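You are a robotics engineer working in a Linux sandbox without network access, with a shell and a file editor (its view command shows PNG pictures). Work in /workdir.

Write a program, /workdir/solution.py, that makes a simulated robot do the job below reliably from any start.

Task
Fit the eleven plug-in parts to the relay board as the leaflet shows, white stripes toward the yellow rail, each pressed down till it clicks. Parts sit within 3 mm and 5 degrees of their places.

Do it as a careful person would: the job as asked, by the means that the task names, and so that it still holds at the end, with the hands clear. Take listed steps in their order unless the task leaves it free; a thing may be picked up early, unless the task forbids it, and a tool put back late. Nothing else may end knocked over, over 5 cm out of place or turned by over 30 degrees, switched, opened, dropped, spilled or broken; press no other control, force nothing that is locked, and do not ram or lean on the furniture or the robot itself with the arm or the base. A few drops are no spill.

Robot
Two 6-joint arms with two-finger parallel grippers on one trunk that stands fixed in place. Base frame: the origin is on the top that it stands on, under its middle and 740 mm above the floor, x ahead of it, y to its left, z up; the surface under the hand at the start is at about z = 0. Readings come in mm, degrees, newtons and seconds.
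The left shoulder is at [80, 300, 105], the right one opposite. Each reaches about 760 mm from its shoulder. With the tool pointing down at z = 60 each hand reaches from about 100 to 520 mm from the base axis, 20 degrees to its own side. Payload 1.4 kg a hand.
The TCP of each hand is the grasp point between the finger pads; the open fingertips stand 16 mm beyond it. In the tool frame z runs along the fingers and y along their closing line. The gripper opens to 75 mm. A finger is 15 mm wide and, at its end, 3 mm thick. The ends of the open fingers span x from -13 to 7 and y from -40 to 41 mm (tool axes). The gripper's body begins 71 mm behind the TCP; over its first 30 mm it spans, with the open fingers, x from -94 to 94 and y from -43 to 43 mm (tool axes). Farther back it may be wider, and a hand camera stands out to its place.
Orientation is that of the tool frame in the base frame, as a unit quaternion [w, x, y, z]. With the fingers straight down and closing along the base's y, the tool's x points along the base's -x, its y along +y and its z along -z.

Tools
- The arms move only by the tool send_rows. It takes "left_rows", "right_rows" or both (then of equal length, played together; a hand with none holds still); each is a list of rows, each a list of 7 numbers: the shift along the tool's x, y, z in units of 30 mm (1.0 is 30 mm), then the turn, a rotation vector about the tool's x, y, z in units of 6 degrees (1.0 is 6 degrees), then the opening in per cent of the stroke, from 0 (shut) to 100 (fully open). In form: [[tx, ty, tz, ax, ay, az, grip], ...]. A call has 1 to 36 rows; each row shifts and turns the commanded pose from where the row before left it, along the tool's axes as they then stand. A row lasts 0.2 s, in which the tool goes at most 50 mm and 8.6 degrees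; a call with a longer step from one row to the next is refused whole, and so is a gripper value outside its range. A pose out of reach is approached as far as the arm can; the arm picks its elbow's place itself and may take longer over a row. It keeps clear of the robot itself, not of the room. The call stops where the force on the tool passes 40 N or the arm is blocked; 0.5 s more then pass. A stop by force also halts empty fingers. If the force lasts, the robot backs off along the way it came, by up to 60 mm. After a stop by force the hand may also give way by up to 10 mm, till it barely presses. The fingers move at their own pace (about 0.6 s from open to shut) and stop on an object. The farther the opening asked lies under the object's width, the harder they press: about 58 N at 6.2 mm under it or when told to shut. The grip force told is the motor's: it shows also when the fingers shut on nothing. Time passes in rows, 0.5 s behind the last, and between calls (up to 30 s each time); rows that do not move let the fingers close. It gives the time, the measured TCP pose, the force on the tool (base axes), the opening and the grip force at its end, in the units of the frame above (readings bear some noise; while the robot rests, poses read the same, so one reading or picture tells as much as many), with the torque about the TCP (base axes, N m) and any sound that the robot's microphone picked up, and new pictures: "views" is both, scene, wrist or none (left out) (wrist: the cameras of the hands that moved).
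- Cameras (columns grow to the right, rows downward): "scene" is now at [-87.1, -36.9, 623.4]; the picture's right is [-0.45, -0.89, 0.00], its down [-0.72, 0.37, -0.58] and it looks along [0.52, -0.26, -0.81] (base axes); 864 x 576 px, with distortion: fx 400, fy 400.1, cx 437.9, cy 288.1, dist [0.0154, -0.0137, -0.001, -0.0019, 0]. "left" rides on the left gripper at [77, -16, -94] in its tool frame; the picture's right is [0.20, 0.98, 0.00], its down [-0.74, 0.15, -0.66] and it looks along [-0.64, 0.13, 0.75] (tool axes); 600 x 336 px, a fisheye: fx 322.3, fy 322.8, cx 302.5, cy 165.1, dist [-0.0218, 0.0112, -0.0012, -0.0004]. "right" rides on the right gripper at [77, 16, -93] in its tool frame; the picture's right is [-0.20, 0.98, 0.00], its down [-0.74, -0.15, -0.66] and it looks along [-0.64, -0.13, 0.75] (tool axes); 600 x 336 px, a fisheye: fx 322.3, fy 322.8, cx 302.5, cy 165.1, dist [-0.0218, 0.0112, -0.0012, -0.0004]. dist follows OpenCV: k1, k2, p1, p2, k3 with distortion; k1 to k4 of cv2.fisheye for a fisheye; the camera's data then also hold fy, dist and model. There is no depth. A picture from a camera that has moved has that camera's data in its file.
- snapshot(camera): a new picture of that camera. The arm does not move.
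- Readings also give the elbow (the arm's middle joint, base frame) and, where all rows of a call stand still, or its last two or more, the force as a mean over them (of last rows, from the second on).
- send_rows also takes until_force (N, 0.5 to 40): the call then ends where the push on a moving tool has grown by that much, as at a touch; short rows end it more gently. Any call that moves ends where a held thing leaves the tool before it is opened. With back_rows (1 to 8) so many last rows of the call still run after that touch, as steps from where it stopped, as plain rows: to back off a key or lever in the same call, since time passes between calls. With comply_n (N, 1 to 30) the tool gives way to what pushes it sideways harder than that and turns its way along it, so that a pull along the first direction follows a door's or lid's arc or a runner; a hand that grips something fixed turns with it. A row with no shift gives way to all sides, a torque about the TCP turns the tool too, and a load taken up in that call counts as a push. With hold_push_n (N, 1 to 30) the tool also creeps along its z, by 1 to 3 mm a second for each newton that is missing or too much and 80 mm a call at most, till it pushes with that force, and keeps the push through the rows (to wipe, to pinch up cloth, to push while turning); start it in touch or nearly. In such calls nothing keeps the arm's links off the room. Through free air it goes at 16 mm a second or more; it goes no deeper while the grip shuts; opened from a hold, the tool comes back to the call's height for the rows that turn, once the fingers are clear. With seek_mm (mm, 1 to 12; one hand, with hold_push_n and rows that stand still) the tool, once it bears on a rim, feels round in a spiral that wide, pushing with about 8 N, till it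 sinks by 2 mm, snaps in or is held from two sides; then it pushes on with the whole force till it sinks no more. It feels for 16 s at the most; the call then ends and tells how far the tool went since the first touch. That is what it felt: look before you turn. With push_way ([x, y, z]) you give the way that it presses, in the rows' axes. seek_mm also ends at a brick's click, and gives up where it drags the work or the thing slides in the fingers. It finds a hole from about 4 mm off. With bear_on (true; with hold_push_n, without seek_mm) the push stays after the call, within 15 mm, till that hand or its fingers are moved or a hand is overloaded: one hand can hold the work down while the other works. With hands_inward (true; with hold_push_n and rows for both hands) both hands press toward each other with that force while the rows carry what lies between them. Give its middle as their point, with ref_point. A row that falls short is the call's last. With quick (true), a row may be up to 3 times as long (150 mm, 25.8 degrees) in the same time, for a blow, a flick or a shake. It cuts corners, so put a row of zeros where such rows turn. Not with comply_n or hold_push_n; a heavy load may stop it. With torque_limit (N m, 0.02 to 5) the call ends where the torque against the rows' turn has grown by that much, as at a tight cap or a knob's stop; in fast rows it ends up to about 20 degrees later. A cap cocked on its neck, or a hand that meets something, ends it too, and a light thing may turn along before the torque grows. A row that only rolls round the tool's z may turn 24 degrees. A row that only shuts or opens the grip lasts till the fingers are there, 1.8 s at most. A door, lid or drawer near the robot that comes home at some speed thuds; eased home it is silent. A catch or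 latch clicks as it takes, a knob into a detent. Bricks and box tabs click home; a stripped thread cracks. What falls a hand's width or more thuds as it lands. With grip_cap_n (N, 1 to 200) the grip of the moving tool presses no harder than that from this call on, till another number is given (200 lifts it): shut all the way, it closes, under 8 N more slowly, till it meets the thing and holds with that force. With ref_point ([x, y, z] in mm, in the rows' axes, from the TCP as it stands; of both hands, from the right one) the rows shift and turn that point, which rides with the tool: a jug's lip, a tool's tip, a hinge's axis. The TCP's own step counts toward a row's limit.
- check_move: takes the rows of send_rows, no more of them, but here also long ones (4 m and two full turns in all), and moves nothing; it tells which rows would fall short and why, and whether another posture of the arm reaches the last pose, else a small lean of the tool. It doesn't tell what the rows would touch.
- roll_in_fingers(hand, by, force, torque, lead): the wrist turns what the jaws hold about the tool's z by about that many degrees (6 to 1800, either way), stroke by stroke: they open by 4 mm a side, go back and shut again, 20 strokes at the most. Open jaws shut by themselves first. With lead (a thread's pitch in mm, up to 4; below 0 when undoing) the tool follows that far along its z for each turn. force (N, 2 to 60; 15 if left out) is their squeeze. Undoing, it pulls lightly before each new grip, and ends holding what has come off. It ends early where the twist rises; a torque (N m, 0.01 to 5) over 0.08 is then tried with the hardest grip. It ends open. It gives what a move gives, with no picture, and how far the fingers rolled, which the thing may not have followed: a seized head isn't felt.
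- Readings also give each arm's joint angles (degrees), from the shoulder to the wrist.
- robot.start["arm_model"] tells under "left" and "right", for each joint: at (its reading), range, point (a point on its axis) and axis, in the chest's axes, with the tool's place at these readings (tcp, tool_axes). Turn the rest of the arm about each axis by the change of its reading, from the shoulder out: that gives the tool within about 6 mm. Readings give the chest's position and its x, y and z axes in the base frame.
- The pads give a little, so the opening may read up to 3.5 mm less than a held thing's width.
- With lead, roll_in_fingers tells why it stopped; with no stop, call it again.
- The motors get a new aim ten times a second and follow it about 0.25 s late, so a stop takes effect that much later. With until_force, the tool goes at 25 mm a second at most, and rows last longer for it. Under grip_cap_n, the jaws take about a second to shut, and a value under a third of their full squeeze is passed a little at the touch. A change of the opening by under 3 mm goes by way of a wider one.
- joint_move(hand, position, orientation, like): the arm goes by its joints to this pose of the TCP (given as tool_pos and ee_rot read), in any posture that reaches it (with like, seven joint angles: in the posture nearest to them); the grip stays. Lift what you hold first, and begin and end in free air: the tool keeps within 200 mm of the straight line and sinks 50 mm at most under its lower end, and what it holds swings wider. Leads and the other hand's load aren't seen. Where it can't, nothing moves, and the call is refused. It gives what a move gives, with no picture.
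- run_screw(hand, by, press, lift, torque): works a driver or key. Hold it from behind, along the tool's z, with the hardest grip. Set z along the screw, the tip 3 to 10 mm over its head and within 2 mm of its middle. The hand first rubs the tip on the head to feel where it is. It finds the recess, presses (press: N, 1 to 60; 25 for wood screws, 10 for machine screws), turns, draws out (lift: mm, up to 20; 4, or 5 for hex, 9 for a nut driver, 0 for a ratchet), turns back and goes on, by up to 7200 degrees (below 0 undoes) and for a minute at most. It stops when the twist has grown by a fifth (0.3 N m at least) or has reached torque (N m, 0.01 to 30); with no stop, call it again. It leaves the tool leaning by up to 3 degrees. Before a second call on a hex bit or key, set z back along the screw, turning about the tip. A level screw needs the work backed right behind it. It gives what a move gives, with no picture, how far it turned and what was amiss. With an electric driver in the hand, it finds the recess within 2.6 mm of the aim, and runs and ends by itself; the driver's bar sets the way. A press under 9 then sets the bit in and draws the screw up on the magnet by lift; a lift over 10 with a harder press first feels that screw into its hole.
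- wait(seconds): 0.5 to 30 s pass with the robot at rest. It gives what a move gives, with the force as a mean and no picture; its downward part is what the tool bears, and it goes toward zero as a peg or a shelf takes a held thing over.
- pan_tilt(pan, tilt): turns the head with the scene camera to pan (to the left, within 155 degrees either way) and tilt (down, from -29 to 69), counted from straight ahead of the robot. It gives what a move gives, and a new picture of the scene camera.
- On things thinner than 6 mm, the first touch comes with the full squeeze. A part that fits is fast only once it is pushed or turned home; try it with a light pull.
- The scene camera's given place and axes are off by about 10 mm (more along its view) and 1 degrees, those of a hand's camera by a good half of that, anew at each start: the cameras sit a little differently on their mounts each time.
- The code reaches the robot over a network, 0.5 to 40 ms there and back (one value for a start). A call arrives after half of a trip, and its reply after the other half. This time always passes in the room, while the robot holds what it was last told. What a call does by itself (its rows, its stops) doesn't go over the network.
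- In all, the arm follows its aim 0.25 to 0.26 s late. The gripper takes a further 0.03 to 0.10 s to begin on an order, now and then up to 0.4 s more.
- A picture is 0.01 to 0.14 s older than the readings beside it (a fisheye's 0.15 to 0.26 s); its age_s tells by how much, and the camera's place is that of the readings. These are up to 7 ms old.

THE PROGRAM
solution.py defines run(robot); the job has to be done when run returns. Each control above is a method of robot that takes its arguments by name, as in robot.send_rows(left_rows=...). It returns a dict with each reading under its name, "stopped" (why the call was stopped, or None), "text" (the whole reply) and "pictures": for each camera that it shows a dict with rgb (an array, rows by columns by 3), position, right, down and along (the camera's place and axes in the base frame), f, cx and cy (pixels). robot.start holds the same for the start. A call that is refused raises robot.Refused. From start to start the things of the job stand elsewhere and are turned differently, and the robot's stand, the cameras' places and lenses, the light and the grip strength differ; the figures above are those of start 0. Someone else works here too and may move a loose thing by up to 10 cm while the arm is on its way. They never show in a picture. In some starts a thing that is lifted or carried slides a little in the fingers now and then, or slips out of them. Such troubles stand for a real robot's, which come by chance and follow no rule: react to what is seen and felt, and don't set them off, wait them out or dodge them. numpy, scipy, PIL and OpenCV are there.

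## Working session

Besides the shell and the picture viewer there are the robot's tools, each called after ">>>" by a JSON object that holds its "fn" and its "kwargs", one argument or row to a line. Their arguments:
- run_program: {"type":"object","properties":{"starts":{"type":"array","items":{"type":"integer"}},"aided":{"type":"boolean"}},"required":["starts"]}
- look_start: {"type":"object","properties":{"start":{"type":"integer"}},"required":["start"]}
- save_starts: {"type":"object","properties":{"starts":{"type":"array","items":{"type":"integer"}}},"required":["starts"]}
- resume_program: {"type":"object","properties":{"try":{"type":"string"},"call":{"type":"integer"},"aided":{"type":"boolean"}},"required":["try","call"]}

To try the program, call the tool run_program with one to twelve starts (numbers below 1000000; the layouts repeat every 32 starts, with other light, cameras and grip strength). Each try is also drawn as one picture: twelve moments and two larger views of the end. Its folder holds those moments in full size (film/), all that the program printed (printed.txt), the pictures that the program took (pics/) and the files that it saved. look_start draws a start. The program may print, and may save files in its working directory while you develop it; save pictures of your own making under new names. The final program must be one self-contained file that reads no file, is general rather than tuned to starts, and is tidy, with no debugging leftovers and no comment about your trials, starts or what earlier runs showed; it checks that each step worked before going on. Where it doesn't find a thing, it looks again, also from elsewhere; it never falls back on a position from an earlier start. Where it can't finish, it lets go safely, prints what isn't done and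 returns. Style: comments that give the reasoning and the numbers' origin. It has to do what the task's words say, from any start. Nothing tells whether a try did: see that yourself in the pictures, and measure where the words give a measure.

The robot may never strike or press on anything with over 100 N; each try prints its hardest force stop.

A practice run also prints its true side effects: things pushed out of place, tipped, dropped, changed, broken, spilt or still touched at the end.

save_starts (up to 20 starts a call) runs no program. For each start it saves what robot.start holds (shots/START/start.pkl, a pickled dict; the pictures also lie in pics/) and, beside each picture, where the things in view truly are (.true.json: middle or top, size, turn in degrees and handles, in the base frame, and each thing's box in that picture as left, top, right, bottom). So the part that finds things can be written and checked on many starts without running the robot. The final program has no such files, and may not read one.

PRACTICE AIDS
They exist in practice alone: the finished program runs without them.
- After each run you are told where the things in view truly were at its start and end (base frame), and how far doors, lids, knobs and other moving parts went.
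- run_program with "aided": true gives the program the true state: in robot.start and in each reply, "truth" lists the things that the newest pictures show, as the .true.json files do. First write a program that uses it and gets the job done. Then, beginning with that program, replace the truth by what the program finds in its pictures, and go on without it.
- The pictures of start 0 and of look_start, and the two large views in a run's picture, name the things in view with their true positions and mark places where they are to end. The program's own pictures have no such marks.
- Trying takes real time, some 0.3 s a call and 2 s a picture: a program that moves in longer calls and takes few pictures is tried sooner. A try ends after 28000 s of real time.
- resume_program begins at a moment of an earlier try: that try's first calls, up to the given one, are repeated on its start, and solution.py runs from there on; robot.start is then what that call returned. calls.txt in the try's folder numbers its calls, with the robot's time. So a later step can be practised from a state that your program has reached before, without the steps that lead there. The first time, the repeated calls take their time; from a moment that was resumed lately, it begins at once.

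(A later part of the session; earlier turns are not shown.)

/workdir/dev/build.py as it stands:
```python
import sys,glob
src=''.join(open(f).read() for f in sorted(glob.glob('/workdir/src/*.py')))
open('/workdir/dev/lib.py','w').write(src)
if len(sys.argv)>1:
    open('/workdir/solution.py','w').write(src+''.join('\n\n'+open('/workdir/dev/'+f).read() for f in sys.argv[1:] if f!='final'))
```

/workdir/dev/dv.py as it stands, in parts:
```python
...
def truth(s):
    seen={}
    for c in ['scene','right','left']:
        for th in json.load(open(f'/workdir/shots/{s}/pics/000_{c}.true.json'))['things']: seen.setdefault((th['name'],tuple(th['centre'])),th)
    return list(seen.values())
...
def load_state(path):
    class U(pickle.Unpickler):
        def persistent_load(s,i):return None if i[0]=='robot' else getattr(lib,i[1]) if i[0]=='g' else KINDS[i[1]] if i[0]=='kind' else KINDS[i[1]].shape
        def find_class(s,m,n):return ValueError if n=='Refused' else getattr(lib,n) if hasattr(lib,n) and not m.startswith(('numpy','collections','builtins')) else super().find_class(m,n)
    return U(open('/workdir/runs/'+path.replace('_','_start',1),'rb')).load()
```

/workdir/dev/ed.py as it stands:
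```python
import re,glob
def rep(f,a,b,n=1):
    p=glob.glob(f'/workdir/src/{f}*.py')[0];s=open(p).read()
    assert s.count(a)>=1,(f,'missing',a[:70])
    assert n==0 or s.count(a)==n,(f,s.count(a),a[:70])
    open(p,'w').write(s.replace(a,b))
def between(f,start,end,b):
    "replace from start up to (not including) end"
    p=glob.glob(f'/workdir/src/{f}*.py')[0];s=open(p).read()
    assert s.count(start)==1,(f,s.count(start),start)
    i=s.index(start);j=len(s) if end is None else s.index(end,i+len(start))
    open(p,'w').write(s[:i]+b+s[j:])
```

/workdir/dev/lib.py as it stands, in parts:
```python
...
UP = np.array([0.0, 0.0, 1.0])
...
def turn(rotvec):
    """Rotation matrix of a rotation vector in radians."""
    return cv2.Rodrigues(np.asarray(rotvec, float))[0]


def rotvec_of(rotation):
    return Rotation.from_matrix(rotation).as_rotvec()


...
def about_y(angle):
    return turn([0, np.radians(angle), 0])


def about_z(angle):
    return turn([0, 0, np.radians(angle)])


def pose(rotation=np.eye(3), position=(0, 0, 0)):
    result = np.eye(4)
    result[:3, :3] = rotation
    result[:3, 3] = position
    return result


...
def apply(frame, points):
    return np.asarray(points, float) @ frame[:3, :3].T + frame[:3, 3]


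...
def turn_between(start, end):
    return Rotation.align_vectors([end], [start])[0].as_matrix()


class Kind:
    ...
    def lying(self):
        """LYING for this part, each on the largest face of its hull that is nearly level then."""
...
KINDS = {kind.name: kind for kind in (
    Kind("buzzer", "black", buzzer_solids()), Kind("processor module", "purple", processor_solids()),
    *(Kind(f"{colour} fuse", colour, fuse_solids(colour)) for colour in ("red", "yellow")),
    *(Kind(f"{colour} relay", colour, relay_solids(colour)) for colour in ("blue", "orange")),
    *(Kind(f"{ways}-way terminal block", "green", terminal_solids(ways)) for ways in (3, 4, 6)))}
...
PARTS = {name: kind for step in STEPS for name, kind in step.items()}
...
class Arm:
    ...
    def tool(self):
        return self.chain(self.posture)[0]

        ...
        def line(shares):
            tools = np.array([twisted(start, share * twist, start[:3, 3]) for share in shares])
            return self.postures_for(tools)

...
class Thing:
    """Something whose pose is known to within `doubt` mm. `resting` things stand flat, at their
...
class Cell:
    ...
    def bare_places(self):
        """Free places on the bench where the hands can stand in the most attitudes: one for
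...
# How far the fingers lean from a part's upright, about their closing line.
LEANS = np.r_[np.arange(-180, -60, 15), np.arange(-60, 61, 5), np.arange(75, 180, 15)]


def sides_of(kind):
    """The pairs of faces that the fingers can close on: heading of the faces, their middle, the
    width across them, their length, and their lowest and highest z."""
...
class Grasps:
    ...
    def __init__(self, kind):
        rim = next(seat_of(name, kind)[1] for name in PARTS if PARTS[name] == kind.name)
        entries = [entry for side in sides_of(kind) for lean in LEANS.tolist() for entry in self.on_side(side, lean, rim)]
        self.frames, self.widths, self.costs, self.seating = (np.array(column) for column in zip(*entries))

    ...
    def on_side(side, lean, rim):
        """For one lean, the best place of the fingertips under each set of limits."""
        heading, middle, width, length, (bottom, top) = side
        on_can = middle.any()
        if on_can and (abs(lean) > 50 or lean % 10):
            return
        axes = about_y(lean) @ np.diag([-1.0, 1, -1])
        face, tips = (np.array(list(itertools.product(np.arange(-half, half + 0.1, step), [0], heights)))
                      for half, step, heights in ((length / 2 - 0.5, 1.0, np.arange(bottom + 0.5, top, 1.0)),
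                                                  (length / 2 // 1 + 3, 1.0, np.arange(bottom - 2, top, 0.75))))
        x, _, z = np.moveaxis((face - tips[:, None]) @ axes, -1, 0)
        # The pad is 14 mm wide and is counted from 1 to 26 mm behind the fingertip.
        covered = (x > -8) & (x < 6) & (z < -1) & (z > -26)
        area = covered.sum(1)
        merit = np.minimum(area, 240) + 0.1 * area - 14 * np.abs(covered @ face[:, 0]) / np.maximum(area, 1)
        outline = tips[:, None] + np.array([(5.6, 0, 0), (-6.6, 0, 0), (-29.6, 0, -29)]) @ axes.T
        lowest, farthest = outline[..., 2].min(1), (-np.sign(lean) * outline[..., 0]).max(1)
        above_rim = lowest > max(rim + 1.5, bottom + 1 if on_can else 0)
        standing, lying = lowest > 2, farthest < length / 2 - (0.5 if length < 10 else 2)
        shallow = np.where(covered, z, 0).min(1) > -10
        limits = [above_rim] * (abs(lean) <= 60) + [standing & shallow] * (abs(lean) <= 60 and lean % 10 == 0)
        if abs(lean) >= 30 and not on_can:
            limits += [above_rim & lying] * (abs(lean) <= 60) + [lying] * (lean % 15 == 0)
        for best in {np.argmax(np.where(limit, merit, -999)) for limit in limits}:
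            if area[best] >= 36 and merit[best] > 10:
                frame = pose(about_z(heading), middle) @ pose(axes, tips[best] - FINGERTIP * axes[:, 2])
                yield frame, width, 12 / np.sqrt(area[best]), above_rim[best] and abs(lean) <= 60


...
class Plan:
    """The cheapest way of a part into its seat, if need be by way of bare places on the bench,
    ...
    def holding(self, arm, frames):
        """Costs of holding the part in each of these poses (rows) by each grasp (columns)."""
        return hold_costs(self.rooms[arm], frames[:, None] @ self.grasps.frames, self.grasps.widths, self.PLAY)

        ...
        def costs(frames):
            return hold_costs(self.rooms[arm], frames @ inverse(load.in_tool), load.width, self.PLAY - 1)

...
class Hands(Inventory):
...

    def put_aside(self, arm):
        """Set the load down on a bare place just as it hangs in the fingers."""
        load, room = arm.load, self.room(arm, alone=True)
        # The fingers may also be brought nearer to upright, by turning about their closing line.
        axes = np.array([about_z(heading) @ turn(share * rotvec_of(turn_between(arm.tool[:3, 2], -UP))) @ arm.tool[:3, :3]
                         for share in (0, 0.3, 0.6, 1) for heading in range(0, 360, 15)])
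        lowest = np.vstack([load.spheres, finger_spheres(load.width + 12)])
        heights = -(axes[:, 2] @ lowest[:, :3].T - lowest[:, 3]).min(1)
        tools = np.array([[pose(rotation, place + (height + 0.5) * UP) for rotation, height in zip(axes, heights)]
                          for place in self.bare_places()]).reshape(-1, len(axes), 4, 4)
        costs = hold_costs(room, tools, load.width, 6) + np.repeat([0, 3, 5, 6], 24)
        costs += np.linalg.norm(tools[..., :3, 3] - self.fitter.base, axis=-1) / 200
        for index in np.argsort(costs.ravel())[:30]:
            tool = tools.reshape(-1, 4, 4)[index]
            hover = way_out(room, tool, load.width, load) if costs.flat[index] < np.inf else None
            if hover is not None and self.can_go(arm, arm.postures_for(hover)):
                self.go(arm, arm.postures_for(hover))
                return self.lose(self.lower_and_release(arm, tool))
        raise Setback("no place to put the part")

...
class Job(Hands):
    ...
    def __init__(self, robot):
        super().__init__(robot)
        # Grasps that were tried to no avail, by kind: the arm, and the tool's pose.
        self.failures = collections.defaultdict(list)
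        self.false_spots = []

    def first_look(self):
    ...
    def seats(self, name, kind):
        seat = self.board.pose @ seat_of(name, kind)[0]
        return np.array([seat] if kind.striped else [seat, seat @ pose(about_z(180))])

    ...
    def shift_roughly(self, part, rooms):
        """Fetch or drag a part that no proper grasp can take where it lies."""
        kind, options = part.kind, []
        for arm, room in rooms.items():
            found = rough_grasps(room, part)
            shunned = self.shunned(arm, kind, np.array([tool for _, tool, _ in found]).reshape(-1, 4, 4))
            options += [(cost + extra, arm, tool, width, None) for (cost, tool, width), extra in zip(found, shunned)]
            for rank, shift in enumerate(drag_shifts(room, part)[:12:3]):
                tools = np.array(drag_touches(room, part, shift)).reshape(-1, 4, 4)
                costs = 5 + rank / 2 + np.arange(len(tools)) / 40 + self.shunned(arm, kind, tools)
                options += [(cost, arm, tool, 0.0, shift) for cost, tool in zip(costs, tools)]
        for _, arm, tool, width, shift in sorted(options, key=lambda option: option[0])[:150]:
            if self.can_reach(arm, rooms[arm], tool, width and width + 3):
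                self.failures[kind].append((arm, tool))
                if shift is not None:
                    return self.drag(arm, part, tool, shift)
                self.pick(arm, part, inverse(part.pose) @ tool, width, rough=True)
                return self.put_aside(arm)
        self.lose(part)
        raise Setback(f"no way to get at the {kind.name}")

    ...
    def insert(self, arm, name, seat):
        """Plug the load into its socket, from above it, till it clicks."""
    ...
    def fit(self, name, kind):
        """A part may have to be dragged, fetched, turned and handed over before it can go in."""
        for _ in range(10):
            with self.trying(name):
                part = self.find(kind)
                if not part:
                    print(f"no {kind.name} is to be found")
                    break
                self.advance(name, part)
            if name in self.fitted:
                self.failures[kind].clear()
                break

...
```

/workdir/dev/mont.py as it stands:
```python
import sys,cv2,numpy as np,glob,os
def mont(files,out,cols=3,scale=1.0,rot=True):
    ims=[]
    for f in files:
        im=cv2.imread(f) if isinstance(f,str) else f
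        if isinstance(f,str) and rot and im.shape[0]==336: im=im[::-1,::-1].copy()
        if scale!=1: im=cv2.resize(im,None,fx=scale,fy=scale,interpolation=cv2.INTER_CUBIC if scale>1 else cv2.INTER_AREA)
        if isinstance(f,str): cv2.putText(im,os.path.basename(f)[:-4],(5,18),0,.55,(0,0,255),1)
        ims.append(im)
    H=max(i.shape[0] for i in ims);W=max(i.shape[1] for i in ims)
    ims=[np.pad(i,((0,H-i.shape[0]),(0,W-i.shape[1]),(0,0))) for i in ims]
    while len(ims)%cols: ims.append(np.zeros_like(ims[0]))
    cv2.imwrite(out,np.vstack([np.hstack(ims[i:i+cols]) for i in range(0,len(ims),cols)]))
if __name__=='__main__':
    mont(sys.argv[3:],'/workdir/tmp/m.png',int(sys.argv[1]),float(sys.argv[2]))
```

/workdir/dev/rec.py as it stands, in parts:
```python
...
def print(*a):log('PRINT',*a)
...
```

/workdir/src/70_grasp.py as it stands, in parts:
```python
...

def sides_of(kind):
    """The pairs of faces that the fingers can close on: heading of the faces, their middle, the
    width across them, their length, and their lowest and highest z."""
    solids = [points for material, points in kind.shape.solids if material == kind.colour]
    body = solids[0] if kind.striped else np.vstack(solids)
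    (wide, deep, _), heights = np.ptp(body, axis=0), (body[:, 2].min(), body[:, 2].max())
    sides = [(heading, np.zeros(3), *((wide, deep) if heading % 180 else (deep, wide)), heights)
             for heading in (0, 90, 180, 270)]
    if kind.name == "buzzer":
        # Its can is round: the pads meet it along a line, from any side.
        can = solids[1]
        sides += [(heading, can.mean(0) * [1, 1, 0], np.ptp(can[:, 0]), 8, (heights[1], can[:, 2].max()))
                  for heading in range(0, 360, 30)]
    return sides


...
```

```bash
cd /workdir; export OMP_NUM_THREADS=1 OPENBLAS_NUM_THREADS=1; cat > tmp/c1.py <<'E'
import sys;sys.path.insert(0,'/workdir/dev')
from dv import *
c=load_state('021_18/state1347.pkl');c=c[0] if isinstance(c,tuple) else c
k=KINDS['6-way terminal block'];part=[p for p in c.parts if p.kind is k][0]
plan=Plan(c,k,c.seats('X2',k),[part]);G=plan.grasps
lean=np.degrees(np.arccos(-G.frames[:,2,2]))
fr,val,on=plan.stops
H={a:plan.holding(a,fr) for a in plan.rooms}
for i in np.flatnonzero((G.widths>20)&(np.abs(G.frames[:,1,2])>.5)&(lean<80)):
    print(G.frames[i][:3,2],G.frames[i][:3,0],apply(G.frames[i],(0,0,16)),G.seating[i],G.costs[i].round(1),end=' ')
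    for w in k.lying[:3]:
        m=np.abs(fr[:,2,:3]-w[2]).sum(1)<.01
        print([int(np.isfinite(H[a][m,i]).sum()) for a in H],end=' ')
    print()
E
python3 tmp/c1.py 2>&1 | cut -c1-220 | tail -50
```

```text
[-0.   -0.64 -0.77] [-0.   -0.77  0.64] [-0.   -6.   16.15] True 1.0 [16, 18] [0, 0] [0, 0] 
[-0.   -0.71 -0.71] [-0.   -0.71  0.71] [-0.   -1.   13.15] False 1.1 [0, 0] [26, 27] [0, 0] 
[-0.   -0.71 -0.71] [-0.   -0.71  0.71] [-0.   -1.   16.15] True 1.1 [0, 0] [26, 27] [0, 0] 
[-0.   -0.71 -0.71] [-0.   -0.71  0.71] [-0.   -7.   16.15] True 0.9 [0, 0] [0, 0] [0, 0] 
[-0.   -0.77 -0.64] [-0.   -0.64  0.77] [-0.  -2.  19.9] True 1.3 [0, 0] [33, 42] [0, 0] 
[-0.   -0.77 -0.64] [-0.   -0.64  0.77] [-0.  -1.  16.9] True 1.2 [0, 0] [33, 42] [0, 0] 
[-0.   -0.77 -0.64] [-0.   -0.64  0.77] [-0.  -7.  16.9] True 1.0 [0, 0] [0, 0] [0, 0] 
[-0.   -0.82 -0.57] [-0.   -0.57  0.82] [-0.   -1.   19.15] True 1.3 [0, 0] [34, 44] [0, 0] 
[-0.   -0.82 -0.57] [-0.   -0.57  0.82] [-0.   -7.   19.15] True 1.0 [0, 0] [0, 0] [0, 0] 
[-0.   -0.87 -0.5 ] [-0.   -0.5   0.87] [-0.  -2.  15.4] False 1.1 [0, 0] [35, 47] [0, 0] 
[-0.   -0.87 -0.5 ] [-0.   -0.5   0.87] [-0.  -1.  18.4] False 1.3 [0, 0] [35, 47] [0, 0] 
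[-0.   -0.87 -0.5 ] [-0.   -0.5   0.87] [-0.  -2.  22.9] True 1.6 [0, 0] [34, 47] [0, 0] 
[-0.   -0.87 -0.5 ] [-0.   -0.5   0.87] [-0.  -7.  22.9] True 1.3 [0, 0] [0, 0] [0, 0] 
[-0.   -0.97 -0.26] [-0.   -0.26  0.97] [-0.   -3.   17.65] False 1.1 [0, 0] [43, 50] [0, 0] 
[-0.   -0.97 -0.26] [ 0.    0.26 -0.97] [-0.  -3.  15.4] False 1.0 [0, 0] [48, 34] [0, 0] 
[-0.   -0.87 -0.5 ] [ 0.    0.5  -0.87] [-0.  -1.  13.9] False 1.1 [0, 0] [39, 30] [0, 0] 
[-0.   -0.87 -0.5 ] [ 0.    0.5  -0.87] [-0.  -7.  16.9] True 1.0 [0, 0] [0, 0] [0, 0] 
[-0.   -0.87 -0.5 ] [ 0.    0.5  -0.87] [ 0.   0.  16.9] True 1.2 [0, 0] [37, 29] [0, 0] 
[-0.   -0.87 -0.5 ] [ 0.    0.5  -0.87] [-0.  -1.  16.9] True 1.2 [0, 0] [37, 30] [0, 0] 
[-0.   -0.82 -0.57] [ 0.    0.57 -0.82] [-0.   -6.   16.15] True 1.0 [0, 0] [0, 0] [0, 0] 
[-0.   -0.82 -0.57] [ 0.    0.57 -0.82] [-0.   -1.   16.15] True 1.1 [0, 0] [18, 21] [0, 0] 
[-0.   -0.77 -0.64] [ 0.    0.64 -0.77] [-0.   -1.   19.15] True 1.3 [23, 26] [0, 0] [0, 0] 
[-0.   -0.77 -0.64] [ 0.    0.64 -0.77] [-0.   -6.   16.15] True 1.0 [23, 27] [0, 0] [0, 0] 
[-0.   -0.77 -0.64] [ 0.    0.64 -0.77] [ 0.    0.   16.15] True 1.2 [23, 26] [0, 0] [0, 0] 
[-0.   -0.71 -0.71] [ 0.    0.71 -0.71] [-0.  -5.  15.4] True 1.0 [33, 41] [0, 0] [0, 0] 
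[-0.   -0.71 -0.71] [ 0.    0.71 -0.71] [ 0.   0.  15.4] True 1.1 [32, 40] [0, 0] [0, 0] 
[-0.   -0.71 -0.71] [ 0.    0.71 -0.71] [ 0.   0.  10.9] False 1.1 [32, 41] [0, 0] [0, 0] 
[-0.   -0.64 -0.77] [ 0.    0.77 -0.64] [-0.  -5.  15.4] True 1.0 [34, 45] [0, 0] [0, 0] 
[-0.   -0.64 -0.77] [ 0.    0.77 -0.64] [-0.  -2.  19.9] True 1.4 [34, 45] [0, 0] [0, 0] 
[-0.   -0.64 -0.77] [ 0.    0.77 -0.64] [ 0.   0.  15.4] True 1.1 [34, 43] [0, 0] [0, 0] 
[-0.   -0.57 -0.82] [ 0.    0.82 -0.57] [ 0.    3.   14.65] True 1.3 [34, 44] [0, 0] [0, 0] 
[-0.   -0.57 -0.82] [ 0.    0.82 -0.57] [-0.   -4.   14.65] True 1.0 [34, 44] [0, 0] [0, 0] 
[ 0.    0.57 -0.82] [0.   0.82 0.57] [ 0.   0.  15.4] True 1.2 [35, 26] [0, 0] [0, 0] 
[ 0.    0.57 -0.82] [0.   0.82 0.57] [ 0.   6.  15.4] True 1.0 [35, 26] [0, 0] [0, 0] 
[ 0.    0.64 -0.77] [0.   0.77 0.64] [ 0.   4.  21.4] True 1.4 [34, 24] [0, 0] [0, 0] 
[ 0.    0.64 -0.77] [0.   0.77 0.64] [ 0.    0.   16.15] True 1.2 [17, 19] [0, 0] [0, 0] 
[ 0.    0.64 -0.77] [0.   0.77 0.64] [ 0.    6.   16.15] True 1.0 [16, 18] [0, 0] [0, 0] 
[ 0.    0.71 -0.71] [0.   0.71 0.71] [ 0.    1.   13.15] False 1.1 [0, 0] [0, 0] [26, 27] 
[ 0.    0.71 -0.71] [0.   0.71 0.71] [ 0.    1.   16.15] True 1.1 [0, 0] [0, 0] [26, 27] 
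[ 0.    0.71 -0.71] [0.   0.71 0.71] [ 0.    7.   16.15] True 0.9 [0, 0] [0, 0] [0, 0] 
[ 0.    0.77 -0.64] [0.   0.64 0.77] [ 0.   2.  19.9] True 1.3 [0, 0] [0, 0] [33, 41] 
[ 0.    0.77 -0.64] [0.   0.64 0.77] [ 0.   1.  16.9] True 1.2 [0, 0] [0, 0] [34, 41] 
[ 0.    0.77 -0.64] [0.   0.64 0.77] [ 0.   7.  16.9] True 1.0 [0, 0] [0, 0] [0, 0] 
[ 0.    0.82 -0.57] [0.   0.57 0.82] [ 0.    1.   19.15] True 1.3 [0, 0] [0, 0] [34, 44] 
[ 0.    0.82 -0.57] [0.   0.57 0.82] [ 0.    7.   19.15] True 1.0 [0, 0] [0, 0] [0, 0] 
[ 0.    0.87 -0.5 ] [0.   0.5  0.87] [ 0.   2.  15.4] False 1.1 [0, 0] [0, 0] [35, 47] 
[ 0.    0.87 -0.5 ] [0.   0.5  0.87] [ 0.   1.  18.4] False 1.3 [0, 0] [0, 0] [35, 47] 
[ 0.    0.87 -0.5 ] [0.   0.5  0.87] [ 0.   2.  22.9] True 1.6 [0, 0] [0, 0] [35, 47] 
[ 0.    0.87 -0.5 ] [0.   0.5  0.87] [ 0.   7.  22.9] True 1.3 [0, 0] [0, 0] [0, 0] 
[ 0.    0.97 -0.26] [0.   0.26 0.97] [ 0.    3.   17.65] False 1.1 [0, 0] [0, 0] [43, 50] 
```

```bash
cd /workdir; export OMP_NUM_THREADS=1 OPENBLAS_NUM_THREADS=1; cat > tmp/e1.py <<'E'
import sys;sys.path.insert(0,'/workdir/dev')
from ed import *
rep('70','''LEANS = np.r_[np.arange(-180, -60, 15), np.arange(-60, 61, 5), np.arange(75, 180, 15)]
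''','''LEANS = np.r_[np.arange(-180, -60, 15), np.arange(-60, 61, 5), np.arange(75, 180, 15)]
# Close over the bench the hand can lean 38 degrees toward its heel, and 53 toward its camera if
# the fingertips are 19 mm up: only one lean lets it stand a thin part up, and one lay it over.
STANDING_UP, LAYING_OVER = 52.5, -127.5
''')
rep('70','for lean in LEANS.tolist() for entry','for lean in (*LEANS.tolist(), STANDING_UP, LAYING_OVER)\n                   for entry')
rep('70','''        for best in {np''','''        if lean in (STANDING_UP, LAYING_OVER):
            limits = [lying & (tips[:, 2] > 18.5 if lean == STANDING_UP else tips[:, 2] < top - 17)]
        for best in {np''')
E
python3 tmp/e1.py; python3 dev/build.py rec.py; cat > tmp/c1.py <<'E'
import sys;sys.path.insert(0,'/workdir/dev')
from dv import *
for st in sys.argv[1:]:
  c=load_state(st)[0];c.parts=[];c.spots=[];print(st)
  for a in c.arms.values():a.refusals=[]
  c.fitted={}
  for name,kn in PARTS.items():
    k=KINDS[kn];seats=c.seats(name,k)
    if name not in('F1','K1','K2','K3'):
      plan=Plan(c,k,seats);G=plan.grasps;fr,val,on=plan.stops;out=[]
      for w in k.lying:
        fs=[]
        for place in c.bare_places():
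          for hd in range(0,360,30):
            axes=about_z(hd)@w;fs.append(pose(axes,place-(*(axes@k.shape.middle)[:2],(k.shape.hull@axes[2]).min())))
        v=np.min([(plan.holding(a,np.array(fs))+G.costs+on[a]).min(1) for a in on],0)
        out.append('%d/%d:%.1f'%(np.isfinite(v).sum(),len(v),np.median(v)))
      print('  ',name,len(G.costs),*out)
    c.fitted[name]=Thing(k,k.shape,seats[0],doubt=.5)
E
python3 tmp/c1.py 021_18/state1347.pkl 021_0/state346.pkl 021_26/state34.pkl 2>&1 | cut -c1-220 | tail -50
```

```text
021_18/state1347.pkl
   BZ1 420 48/48:2.0 48/48:8.4 48/48:12.7 48/48:12.9 48/48:12.9 0/48:inf
   U1 232 48/48:2.3 48/48:9.2 48/48:8.3 48/48:8.4 48/48:8.4 0/48:inf
   F2 252 48/48:1.8 48/48:9.2 48/48:9.2 34/48:2.8 34/48:2.8 0/48:inf
   K4 276 48/48:1.7 48/48:7.2 48/48:7.2 48/48:8.0 48/48:8.0 30/48:12.7
   X1 284 48/48:1.7 0/48:inf 48/48:8.3 48/48:3.2 48/48:12.5 0/48:inf
   X2 258 48/48:1.6 0/48:inf 48/48:8.3 48/48:3.2 48/48:11.8 0/48:inf
   X3 284 48/48:1.6 0/48:inf 48/48:8.3 0/48:inf 0/48:inf 0/48:inf
021_0/state346.pkl
   BZ1 420 48/48:1.9 48/48:7.8 48/48:12.7 48/48:12.8 48/48:12.8 0/48:inf
   U1 232 48/48:2.3 48/48:8.4 48/48:8.2 48/48:8.4 48/48:8.4 0/48:inf
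   F2 252 48/48:1.8 48/48:11.3 48/48:11.3 26/48:3.8 26/48:3.8 0/48:inf
   K4 276 48/48:1.5 48/48:6.6 48/48:6.5 48/48:7.1 48/48:6.7 18/48:inf
   X1 284 48/48:1.7 0/48:inf 48/48:5.7 48/48:7.8 48/48:8.2 0/48:inf
   X2 258 48/48:1.6 0/48:inf 48/48:13.3 48/48:7.5 48/48:11.8 0/48:inf
   X3 284 48/48:1.6 0/48:inf 0/48:inf 0/48:inf 0/48:inf 0/48:inf
021_26/state34.pkl
   BZ1 420 48/48:1.9 48/48:12.6 48/48:12.7 48/48:12.8 48/48:12.8 0/48:inf
   U1 232 48/48:2.3 48/48:13.3 48/48:8.4 48/48:8.8 48/48:8.8 0/48:inf
   F2 252 48/48:1.8 48/48:9.2 48/48:9.2 21/48:inf 21/48:inf 0/48:inf
   K4 276 48/48:1.6 48/48:7.8 48/48:7.3 48/48:7.9 48/48:8.0 20/48:inf
   X1 284 48/48:1.7 0/48:inf 48/48:12.3 48/48:8.1 48/48:12.6 0/48:inf
   X2 258 48/48:1.6 0/48:inf 48/48:8.8 48/48:7.5 48/48:11.8 0/48:inf
   X3 284 48/48:1.6 0/48:inf 48/48:8.3 0/48:inf 0/48:inf 0/48:inf
```

```bash
cd /workdir; export OMP_NUM_THREADS=1 OPENBLAS_NUM_THREADS=1; cat > tmp/c4.py <<'E'
import sys;sys.path.insert(0,'/workdir/dev')
from dv import *
import collections
cnt=collections.defaultdict(list)
for s in range(32):
    for t in truth(s):
        if t['name'] in('kitting block','leaflet') or 'fuse' in t['name']:continue
        if t.get('tilt',0)>8: cnt[t['name']].append((s,t['tilt'],t['centre'][2]))
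for k,v in cnt.items():print(k,v)
c=load_state('021_18/state1347.pkl');c=c[0] if isinstance(c,tuple) else c
k=KINDS['6-way terminal block'];part=[p for p in c.parts if p.kind is k][0]
plan=Plan(c,k,c.seats('X2',k),[part]);G=plan.grasps
lean=np.degrees(np.arccos(-G.frames[:,2,2]))
fr,val,on=plan.stops
H={a:plan.holding(a,fr) for a in plan.rooms}
for i in np.flatnonzero((np.abs(lean%5-2.5)<.1)):
    print(G.frames[i][:3,2],G.frames[i][:3,0],apply(G.frames[i],(0,0,16)),G.seating[i],G.costs[i].round(1),end=' ')
    for w in k.lying[:5]:
        m=np.abs(fr[:,2,:3]-w[2]).sum(1)<.01
        print([int(np.isfinite(H[a][m,i]).sum()) for a in H],end=' ')
    print()
E
python3 tmp/c4.py 2>&1 | cut -c1-420 | tail -50; grep -n "class Thing" -A32 src/44_survey.py
```

```text
blue relay [(1, 65, 15.0), (5, 90, 11.0), (6, 90, 11.0), (15, 90, 14.0), (16, 90, 14.0), (19, 90, 14.0), (30, 90, 11.0)]
processor module [(1, 20, 16.0), (14, 20, 16.0), (15, 14, 15.0), (28, 14, 15.0)]
three-way terminal block [(2, 11, 14.0)]
orange relay [(3, 78, 17.0), (11, 95, 13.0), (14, 65, 18.0), (15, 82, 12.0), (24, 90, 11.0), (25, 90, 11.0), (27, 66, 18.0)]
plug-in buzzer [(4, 90, 11.0), (6, 118, 14.0), (12, 90, 14.0), (18, 39, 16.0), (20, 90, 14.0)]
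four-way terminal block [(18, 90, 8.0)]
six-way terminal block [(19, 90, 8.0), (21, 90, 8.0), (26, 90, 8.0), (31, 90, 8.0)]
[-0.79  0.   -0.61] [-0.61  0.    0.79] [-8.    0.   19.15] True 1.0 [0, 0] [0, 0] [0, 0] [0, 0] [34, 44] 
[-0.   -0.79 -0.61] [-0.   -0.61  0.79] [-0.   -1.   19.15] True 1.3 [0, 0] [34, 44] [0, 0] [0, 0] [0, 0] 
[ 0.79 -0.   -0.61] [ 0.61 -0.    0.79] [ 8.   -0.   19.15] True 1.0 [0, 0] [0, 0] [0, 0] [34, 44] [0, 0] 
[ 0.    0.79 -0.61] [0.   0.61 0.79] [ 0.    1.   19.15] True 1.3 [0, 0] [0, 0] [34, 44] [0, 0] [0, 0] 
4:class Thing:
5-    """Something whose pose is known to within `doubt` mm. `resting` things stand flat, at their
6-    present height."""
7-
8-    def __init__(self, kind, shape, frame, resting=True, doubt=0.0):
9-        self.kind, self.shape, self.resting, self.doubt = kind, shape, resting, doubt
10-        self.pose = self.first_pose = frame
11-
12-    @property
13-    def middle(self):
14-        return apply(self.pose, self.shape.middle)
15-
16-    @property
17-    def body(self):
18-        return self.shape, self.pose
19-
20-    def block(self):
21-        """Its place is in doubt, but not its height."""
22-        sideways = self.doubt * np.sqrt(1 - np.minimum(self.pose[2, :3] ** 2, 1))
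23-        return Block(self.pose, self.shape.low - sideways, self.shape.high + sideways)
24-
25-    def prior(self, shift, angle, height, tilt):
26-        """Stiffness of the pose; `height` and `tilt` count for a resting thing only."""
27-        if self.resting:
28-            return stiffness([shift, shift, height], [tilt, tilt, angle])
29-        return stiffness(shift, angle)
30-
31-
32-def lever(arm_length):
33-    """Turns a twist about one point into the twist about a point this far from it."""
34-    matrix = np.eye(6)
35-    matrix[:3, 3:] = np.cross(np.eye(3), arm_length).T
36-    return matrix
```

```bash
cd /workdir; export OMP_NUM_THREADS=1 OPENBLAS_NUM_THREADS=1; cat > tmp/e1.py <<'E'
import sys;sys.path.insert(0,'/workdir/dev')
from ed import *
between('70','LEANS = np.r_','\n\ndef sides_of','''# Close over the bench the hand can lean 38 degrees toward its heel, and 53 toward its camera if
# the fingertips are 19 mm up. So only one lean lets it stand a thin part up.
STANDING_UP = -52.5
LEANS = [*range(-180, -60, 15), *range(-60, 61, 5), *range(75, 180, 15), STANDING_UP]
''')
rep('70','for lean in (*LEANS.tolist(), STANDING_UP, LAYING_OVER)\n                   for entry','for lean in LEANS for entry')
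rep('70','''        if lean in (STANDING_UP, LAYING_OVER):
            limits = [lying & (tips[:, 2] > 18.5 if lean == STANDING_UP else tips[:, 2] < top - 17)]
''','''        if lean == STANDING_UP:
            limits = [lying & (tips[:, 2] > 18.5)]
''')
between('78','    def put_aside','        lowest = np.vstack([load.sph','''    def put_aside(self, arm, topple=False):
        """Set the load down on a bare place as it hangs in the fingers, or if need be with these
        nearer to upright. To `topple` it, it is tilted so far that it falls onto another side."""
        load, room, held = arm.load, self.room(arm, alone=True), arm.tool[:3, :3]
        upright = rotvec_of(turn_between(held[:, 2], -UP))
        choices = ([held @ about_y(angle) for angle in (70, -70, 50, -50)] if topple
                   else [turn(share * upright) @ held for share in (0, 0.3, 0.6, 1)])
        axes = np.array([about_z(heading) @ choice for choice in choices for heading in range(0, 360, 15)])
''')
rep('82','''                return self.put_aside(arm)
        self.lose''','''                # If fetching it once has not helped, it lies on a side that no grasp can undo.
                self.fetched[kind] += 1
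                return self.put_aside(arm, topple=self.fetched[kind] % 2 == 0)
        self.lose''')
rep('82','''        self.false_spots = []
''','''        self.fetched, self.false_spots = collections.Counter(), []
''')
rep('82','''                self.failures[kind].clear()
''','''                del self.failures[kind], self.fetched[kind]
''')
E
python3 tmp/e1.py; python3 dev/build.py rec.py; sed -n 1,8p src/70_grasp.py; python3 tmp/c1.py 021_18/state1347.pkl 021_0/state346.pkl 021_26/state34.pkl 2>&1 | cut -c1-220 | tail -50
```

```text
# ---------------------------------------------------------------------- choosing a grasp

# How far the fingers lean from a part's upright, about their closing line.
# Close over the bench the hand can lean 38 degrees toward its heel, and 53 toward its camera if
# the fingertips are 19 mm up. So only one lean lets it stand a thin part up.
STANDING_UP = -52.5
LEANS = [*range(-180, -60, 15), *range(-60, 61, 5), *range(75, 180, 15), STANDING_UP]
021_18/state1347.pkl
   BZ1 416 48/48:2.0 48/48:8.4 48/48:12.7 48/48:12.9 48/48:12.9 0/48:inf
   U1 232 48/48:2.3 48/48:8.8 48/48:8.2 48/48:8.4 48/48:8.4 0/48:inf
   F2 250 48/48:1.8 48/48:9.2 48/48:9.2 34/48:2.8 34/48:2.8 0/48:inf
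   K4 272 48/48:1.7 48/48:7.2 48/48:7.1 48/48:7.2 48/48:7.2 30/48:12.7
   X1 284 48/48:1.7 48/48:12.6 48/48:8.1 48/48:3.2 48/48:12.5 0/48:inf
   X2 258 48/48:1.6 48/48:12.6 48/48:8.1 48/48:3.1 48/48:11.8 0/48:inf
   X3 284 48/48:1.6 48/48:12.6 48/48:8.1 48/48:12.2 48/48:12.2 0/48:inf
021_0/state346.pkl
   BZ1 416 48/48:1.9 48/48:7.8 48/48:12.7 48/48:12.8 48/48:12.8 0/48:inf
   U1 232 48/48:2.3 48/48:8.3 48/48:8.2 48/48:8.3 48/48:8.3 0/48:inf
   F2 250 48/48:1.8 48/48:11.3 48/48:11.3 26/48:3.8 26/48:3.8 0/48:inf
   K4 272 48/48:1.5 48/48:6.6 48/48:6.5 48/48:6.6 48/48:6.6 18/48:inf
   X1 284 48/48:1.7 48/48:12.6 48/48:5.7 48/48:7.7 48/48:8.2 0/48:inf
   X2 258 48/48:1.6 48/48:12.6 48/48:10.9 48/48:7.5 48/48:11.8 0/48:inf
   X3 284 48/48:1.6 48/48:12.6 48/48:12.6 48/48:12.2 48/48:12.2 0/48:inf
021_26/state34.pkl
   BZ1 416 48/48:1.9 48/48:12.6 48/48:12.7 48/48:12.8 48/48:12.8 0/48:inf
   U1 232 48/48:2.3 48/48:13.0 48/48:8.4 48/48:8.6 48/48:8.7 0/48:inf
   F2 250 48/48:1.8 48/48:9.2 48/48:9.2 21/48:inf 21/48:inf 0/48:inf
   K4 272 48/48:1.6 48/48:7.8 48/48:7.2 48/48:7.9 48/48:7.9 20/48:inf
   X1 284 48/48:1.7 48/48:8.9 48/48:11.8 48/48:8.1 48/48:12.6 0/48:inf
   X2 258 48/48:1.6 48/48:12.6 48/48:8.4 48/48:7.5 48/48:11.8 0/48:inf
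   X3 284 48/48:1.6 48/48:12.6 48/48:8.1 48/48:12.2 48/48:12.2 0/48:inf
```

```bash
cd /workdir; export OMP_NUM_THREADS=1 OPENBLAS_NUM_THREADS=1; python3 - <<'E'
import sys;sys.path.insert(0,'/workdir/dev')
from ed import *
rep('70','''# How far the fingers lean from a part's upright, about their closing line.
# Close over the bench the hand can lean 38 degrees toward its heel, and 53 toward its camera if
# the fingertips are 19 mm up. So only one lean lets it stand a thin part up.
''','''# How far the fingers lean from a part's upright, about their closing line. Close over the bench
# the hand can lean 38 degrees toward its heel, and 53 toward its camera if the fingertips are
# 19 mm up. So only one lean lets it stand a thin part up.
''')
E
grep -l "buzzer False" runs/0[12]*/log.txt; for r in $(grep -l "buzzer False" runs/021*/log.txt); do grep -B8 -A12 -m1 "buzzer False" $r | cut -c1-230; done; grep -h "picked" -A0 runs/021*/log.txt runs/016*/log.txt | grep "of 19" 
```

```text
runs/021_start0/log.txt
runs/021_start26/log.txt
== BZ1 call 33 pic 16 t 88 cpu 12
inspect 18 black [ 471.1 -210.3   12. ] -> buzzer [ 463.3 -196.4   15.5] yaw 47 tilt 0 | true plug-in b [463.0, -197.0, 16.0] 47.0 0
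inspect 20 orange [ 484.6 -149.8   12. ] -> orange relay [ 473.3 -132.6   18.9] yaw -177 tilt 0 | true orange re [473.0, -132.0, 19.0] -178.0 0
  recheck 21 [-0.3  0.4 -1.6 -0.1  0.2 -0.3] 1.00/0.90/1044 buzzer [ 463.  -196.1   13.9] yaw 47 tilt 0 | true plug-in b [463.0, -197.0, 16.0] 47.0 0
  picked 53 right  width 18.8 of 19.5 [-2.  -0.3 20.1] [ 0.  0. -1.]
  load 22 True [-1.8  0.5 -1.1  0.3  0.2  0.2] 0.67/0.13/441 0.87/0.24/515
  load 23 True [-0.7 -0.1 -0.7 -0.2 -0.3  0. ] 0.80/0.40/566 0.81/0.40/568
  load 24 True [-0.  -0.   0.  -0.3 -0.2  0.2] 0.80/0.32/529 0.89/0.23/516
  push 75 buzzer False 3:7.3 o3:7.1 7:6.6 12:6.0 o3:7.1 7:6.5 12:6.0 o3:7.1 7:6.3 12:6.1 end [-1.9  0.8  6.   0.1  0.4  0.4] F [ 2.3 -0.7 18.8] z [ 0. -0. -1.]
  load 25 True [ 0.3 -0.2 -0.3  0.1  0.3 -0. ] 0.79/0.32/524 0.85/0.21/503
  push 92 buzzer False 3:8.4 o3:8.2 7:7.4 12:7.0 o3:8.0 7:7.4 12:6.9 o3:7.6 7:7.6 12:7.0 end [-4.1  1.5  6.9  1.3  0.  -0.4] F [ 0.9  1.2 17.3] z [ 0. -0. -1.]
  load 26 True [-0.   0.  -0.  -0.  -0.1  0.3] 0.79/0.29/508 0.87/0.22/492
  push 110 buzzer False 3:8.5 o3:8.6 7:7.8 12:7.2 o3:7.7 7:7.4 12:7.1 o3:8.1 7:7.7 12:7.1 end [-0.8  0.9  7.1  0.8  0.  -0.4] F [ 1.2 -0.4 18.5] z [-0.  0. -1.]
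PRINT setback at BZ1: the buzzer does not go into BZ1
  approach 117 short 5.7 [-0.3 -0.6  6.2]
  aside 119 [ 143.3 -140.    16.3]
inspect 28 black [ 143.3 -140.    16.3] -> buzzer [ 135.4 -133.1   15.5] yaw -48 tilt 1 | true plug-in b [136.0, -133.0, 16.0] -48.0 0
  recheck 29 [ 1.3  1.7 -0.8  0.5 -0.2 -0.4] 1.00/0.86/977 buzzer [ 136.6 -131.7   14.6] yaw -49 tilt 1 | true plug-in b [136.0, -133.0, 16.0] -48.0 0
  picked 132 right  width 18.6 of 19.5 [-0.  -0.8 20.1] [ 0.  0. -1.]
  load 30 True [-0.1 -0.1  0.2  0.3  0.6 -0.4] 1.00/0.91/834 1.00/0.90/834
  load 31 True [ 0.   0.1 -0.   0.2 -0.2 -0.2] 1.00/0.85/850 1.00/0.85/852
calibrated left 5 pic 26 [1. 1. 1. 1. 1.] [  8.9 -14.5  -3.    0.5  -0.4  -1. ] [ 0.6 -0.5  0.4 -1.  -1.1 -2.5]
inspect 38 black [ 196.8 -275.2   12. ] -> buzzer [ 185.  -268.4   15.5] yaw 63 tilt 1 | true plug-in b [180.0, -266.0, 16.0] -117.0 0
inspect 40 green [ 215.6 -241.    12. ] -> 3-way terminal block [ 201.1 -225.3   13.1] yaw -19 tilt 0 | true three-way [201.0, -226.0, 13.0] -19.0 0
  recheck 41 [-0.2 -0.4 -0.1  0.2  0.4 -0. ] 0.60/0.65/611 buzzer [ 184.7 -268.9   15.5] yaw 63 tilt 1 | true plug-in b [180.0, -266.0, 16.0] -117.0 0
  picked 113 right  width 18.7 of 19.5 [-4.   3.2 20.1] [ 0.  0. -1.]
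  load 42 True [-0.8  0.1 -0.1  0.2 -0.  -0.1] 0.75/0.46/498 0.76/0.48/503
  load 43 True [ 0.1  0.1 -0.  -0.1 -0.5  0.2] 0.81/0.39/539 0.81/0.39/537
  load 44 True [ 0.1 -0.2 -0.1 -0.1 -0.1  0. ] 0.82/0.40/529 0.82/0.41/529
  push 134 buzzer False 3:8.0 o3:8.0 7:7.4 12:6.9 o3:7.7 7:7.2 12:6.4 o3:7.4 7:7.3 12:6.9 end [ 3.5 -1.1  6.9 -0.5 -1.4 -0.1] F [ 2.2  0.  17.2] z [-0.  0. -1.]
  load 45 True [-0.   0.1  0.  -0.1 -0.2  0.2] 0.81/0.40/511 0.81/0.39/509
  push 154 buzzer False 3:8.0 o3:8.0 7:7.4 12:7.1 o3:7.6 7:7.4 12:6.7 o3:6.0 7:5.6 12:5.1 end [-4.6 -5.   5.2 -1.1 -0.2 -0. ] F [-2.2 -1.5 12.8] z [-0.  0. -1.]
  load 46 True [-0.   0.1  0.  -0.1 -0.1  0.1] 0.80/0.42/518 0.80/0.41/517
  push 171 buzzer False 3:7.6 o3:7.8 7:7.0 12:6.6 o3:7.5 7:7.1 12:6.7 o3:7.5 7:6.8 12:6.8 end [ 3.8 -1.8  6.9 -0.6 -1.1  0.6] F [-1.5 -0.9 14.8] z [-0.  0. -1.]
PRINT setback at BZ1: the buzzer does not go into BZ1
  approach 178 short 5.1 [-2.1 -1.6  5.8]
  aside 180 [ 112.4 -142.3   15.7]
inspect 48 black [ 112.4 -142.3   15.7] -> buzzer [  94.7 -121.    15.4] yaw -149 tilt 0 | true plug-in b [93.0, -121.0, 16.0] -150.0 0
  recheck 49 [-1.3 -0.4 -0.7 -0.3  0.2  0.1] 1.00/0.91/1030 buzzer [  93.4 -121.5   14.7] yaw -149 tilt 0 | true plug-in b [93.0, -121.0, 16.0] -150.0 0
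  picked 196 right  width 18.5 of 19.5 [ 3.5  1.2 20.1] [ 0.  0. -1.]
  load 50 True [-1.1 -0.2  0.   0.5 -0.7  0.6] 0.89/0.80/691 0.90/0.80/694
  load 51 True [-0.3  0.2  0.   0.5  0.8  0.4] 1.00/0.77/701 0.99/0.77/700
  picked 53 right  width 18.8 of 19.5 [-2.  -0.3 20.1] [ 0.  0. -1.]
  picked 132 right  width 18.6 of 19.5 [-0.  -0.8 20.1] [ 0.  0. -1.]
  picked 54 right  width 18.5 of 19.5 [-2.  -0.3 22.4] [-0.3 -0.4 -0.9]
  picked 74 right  width 19.2 of 19.5 [-2.   6.7 20.9] [-0.1  0.2 -1. ]
  picked 94 right  width 18.8 of 19.5 [-2.   6.7 20.9] [-0.1  0.2 -1. ]
  picked 113 right  width 18.7 of 19.5 [-4.   3.2 20.1] [ 0.  0. -1.]
  picked 196 right  width 18.5 of 19.5 [ 3.5  1.2 20.1] [ 0.  0. -1.]
  picked 71 right  width 18.6 of 19.5 [ 2.6  4.7 21.6] [ 0.3  0.2 -0.9]
  picked 70 right  width 18.4 of 19.5 [ 2.   3.2 20.9] [ 0.2  0.  -1. ]
  picked 64 right  width 18.7 of 19.5 [-4.3  0.7 22.4] [-0.3 -0.2 -0.9]
  picked 60 right  width 18.4 of 19.5 [-2.   6.7 22.4] [-0.2  0.4 -0.9]
  picked 77 right  width 18.6 of 19.5 [-2.   6.7 20.9] [-0.1  0.2 -1. ]
  picked 98 right  width 18.5 of 19.5 [ 0.   5.2 20.9] [ 0.   0.2 -1. ]
  picked 45 right  width 18.7 of 19.5 [ 6.   3.2 24.6] [ 0.8 -0.  -0.6]
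  picked 63 right  width 18.6 of 19.5 [-0.  -0.8 20.1] [ 0.  0. -1.]
  picked 36 right  width 18.3 of 19.5 [-0.  -0.8 20.1] [ 0.  0. -1.]
```

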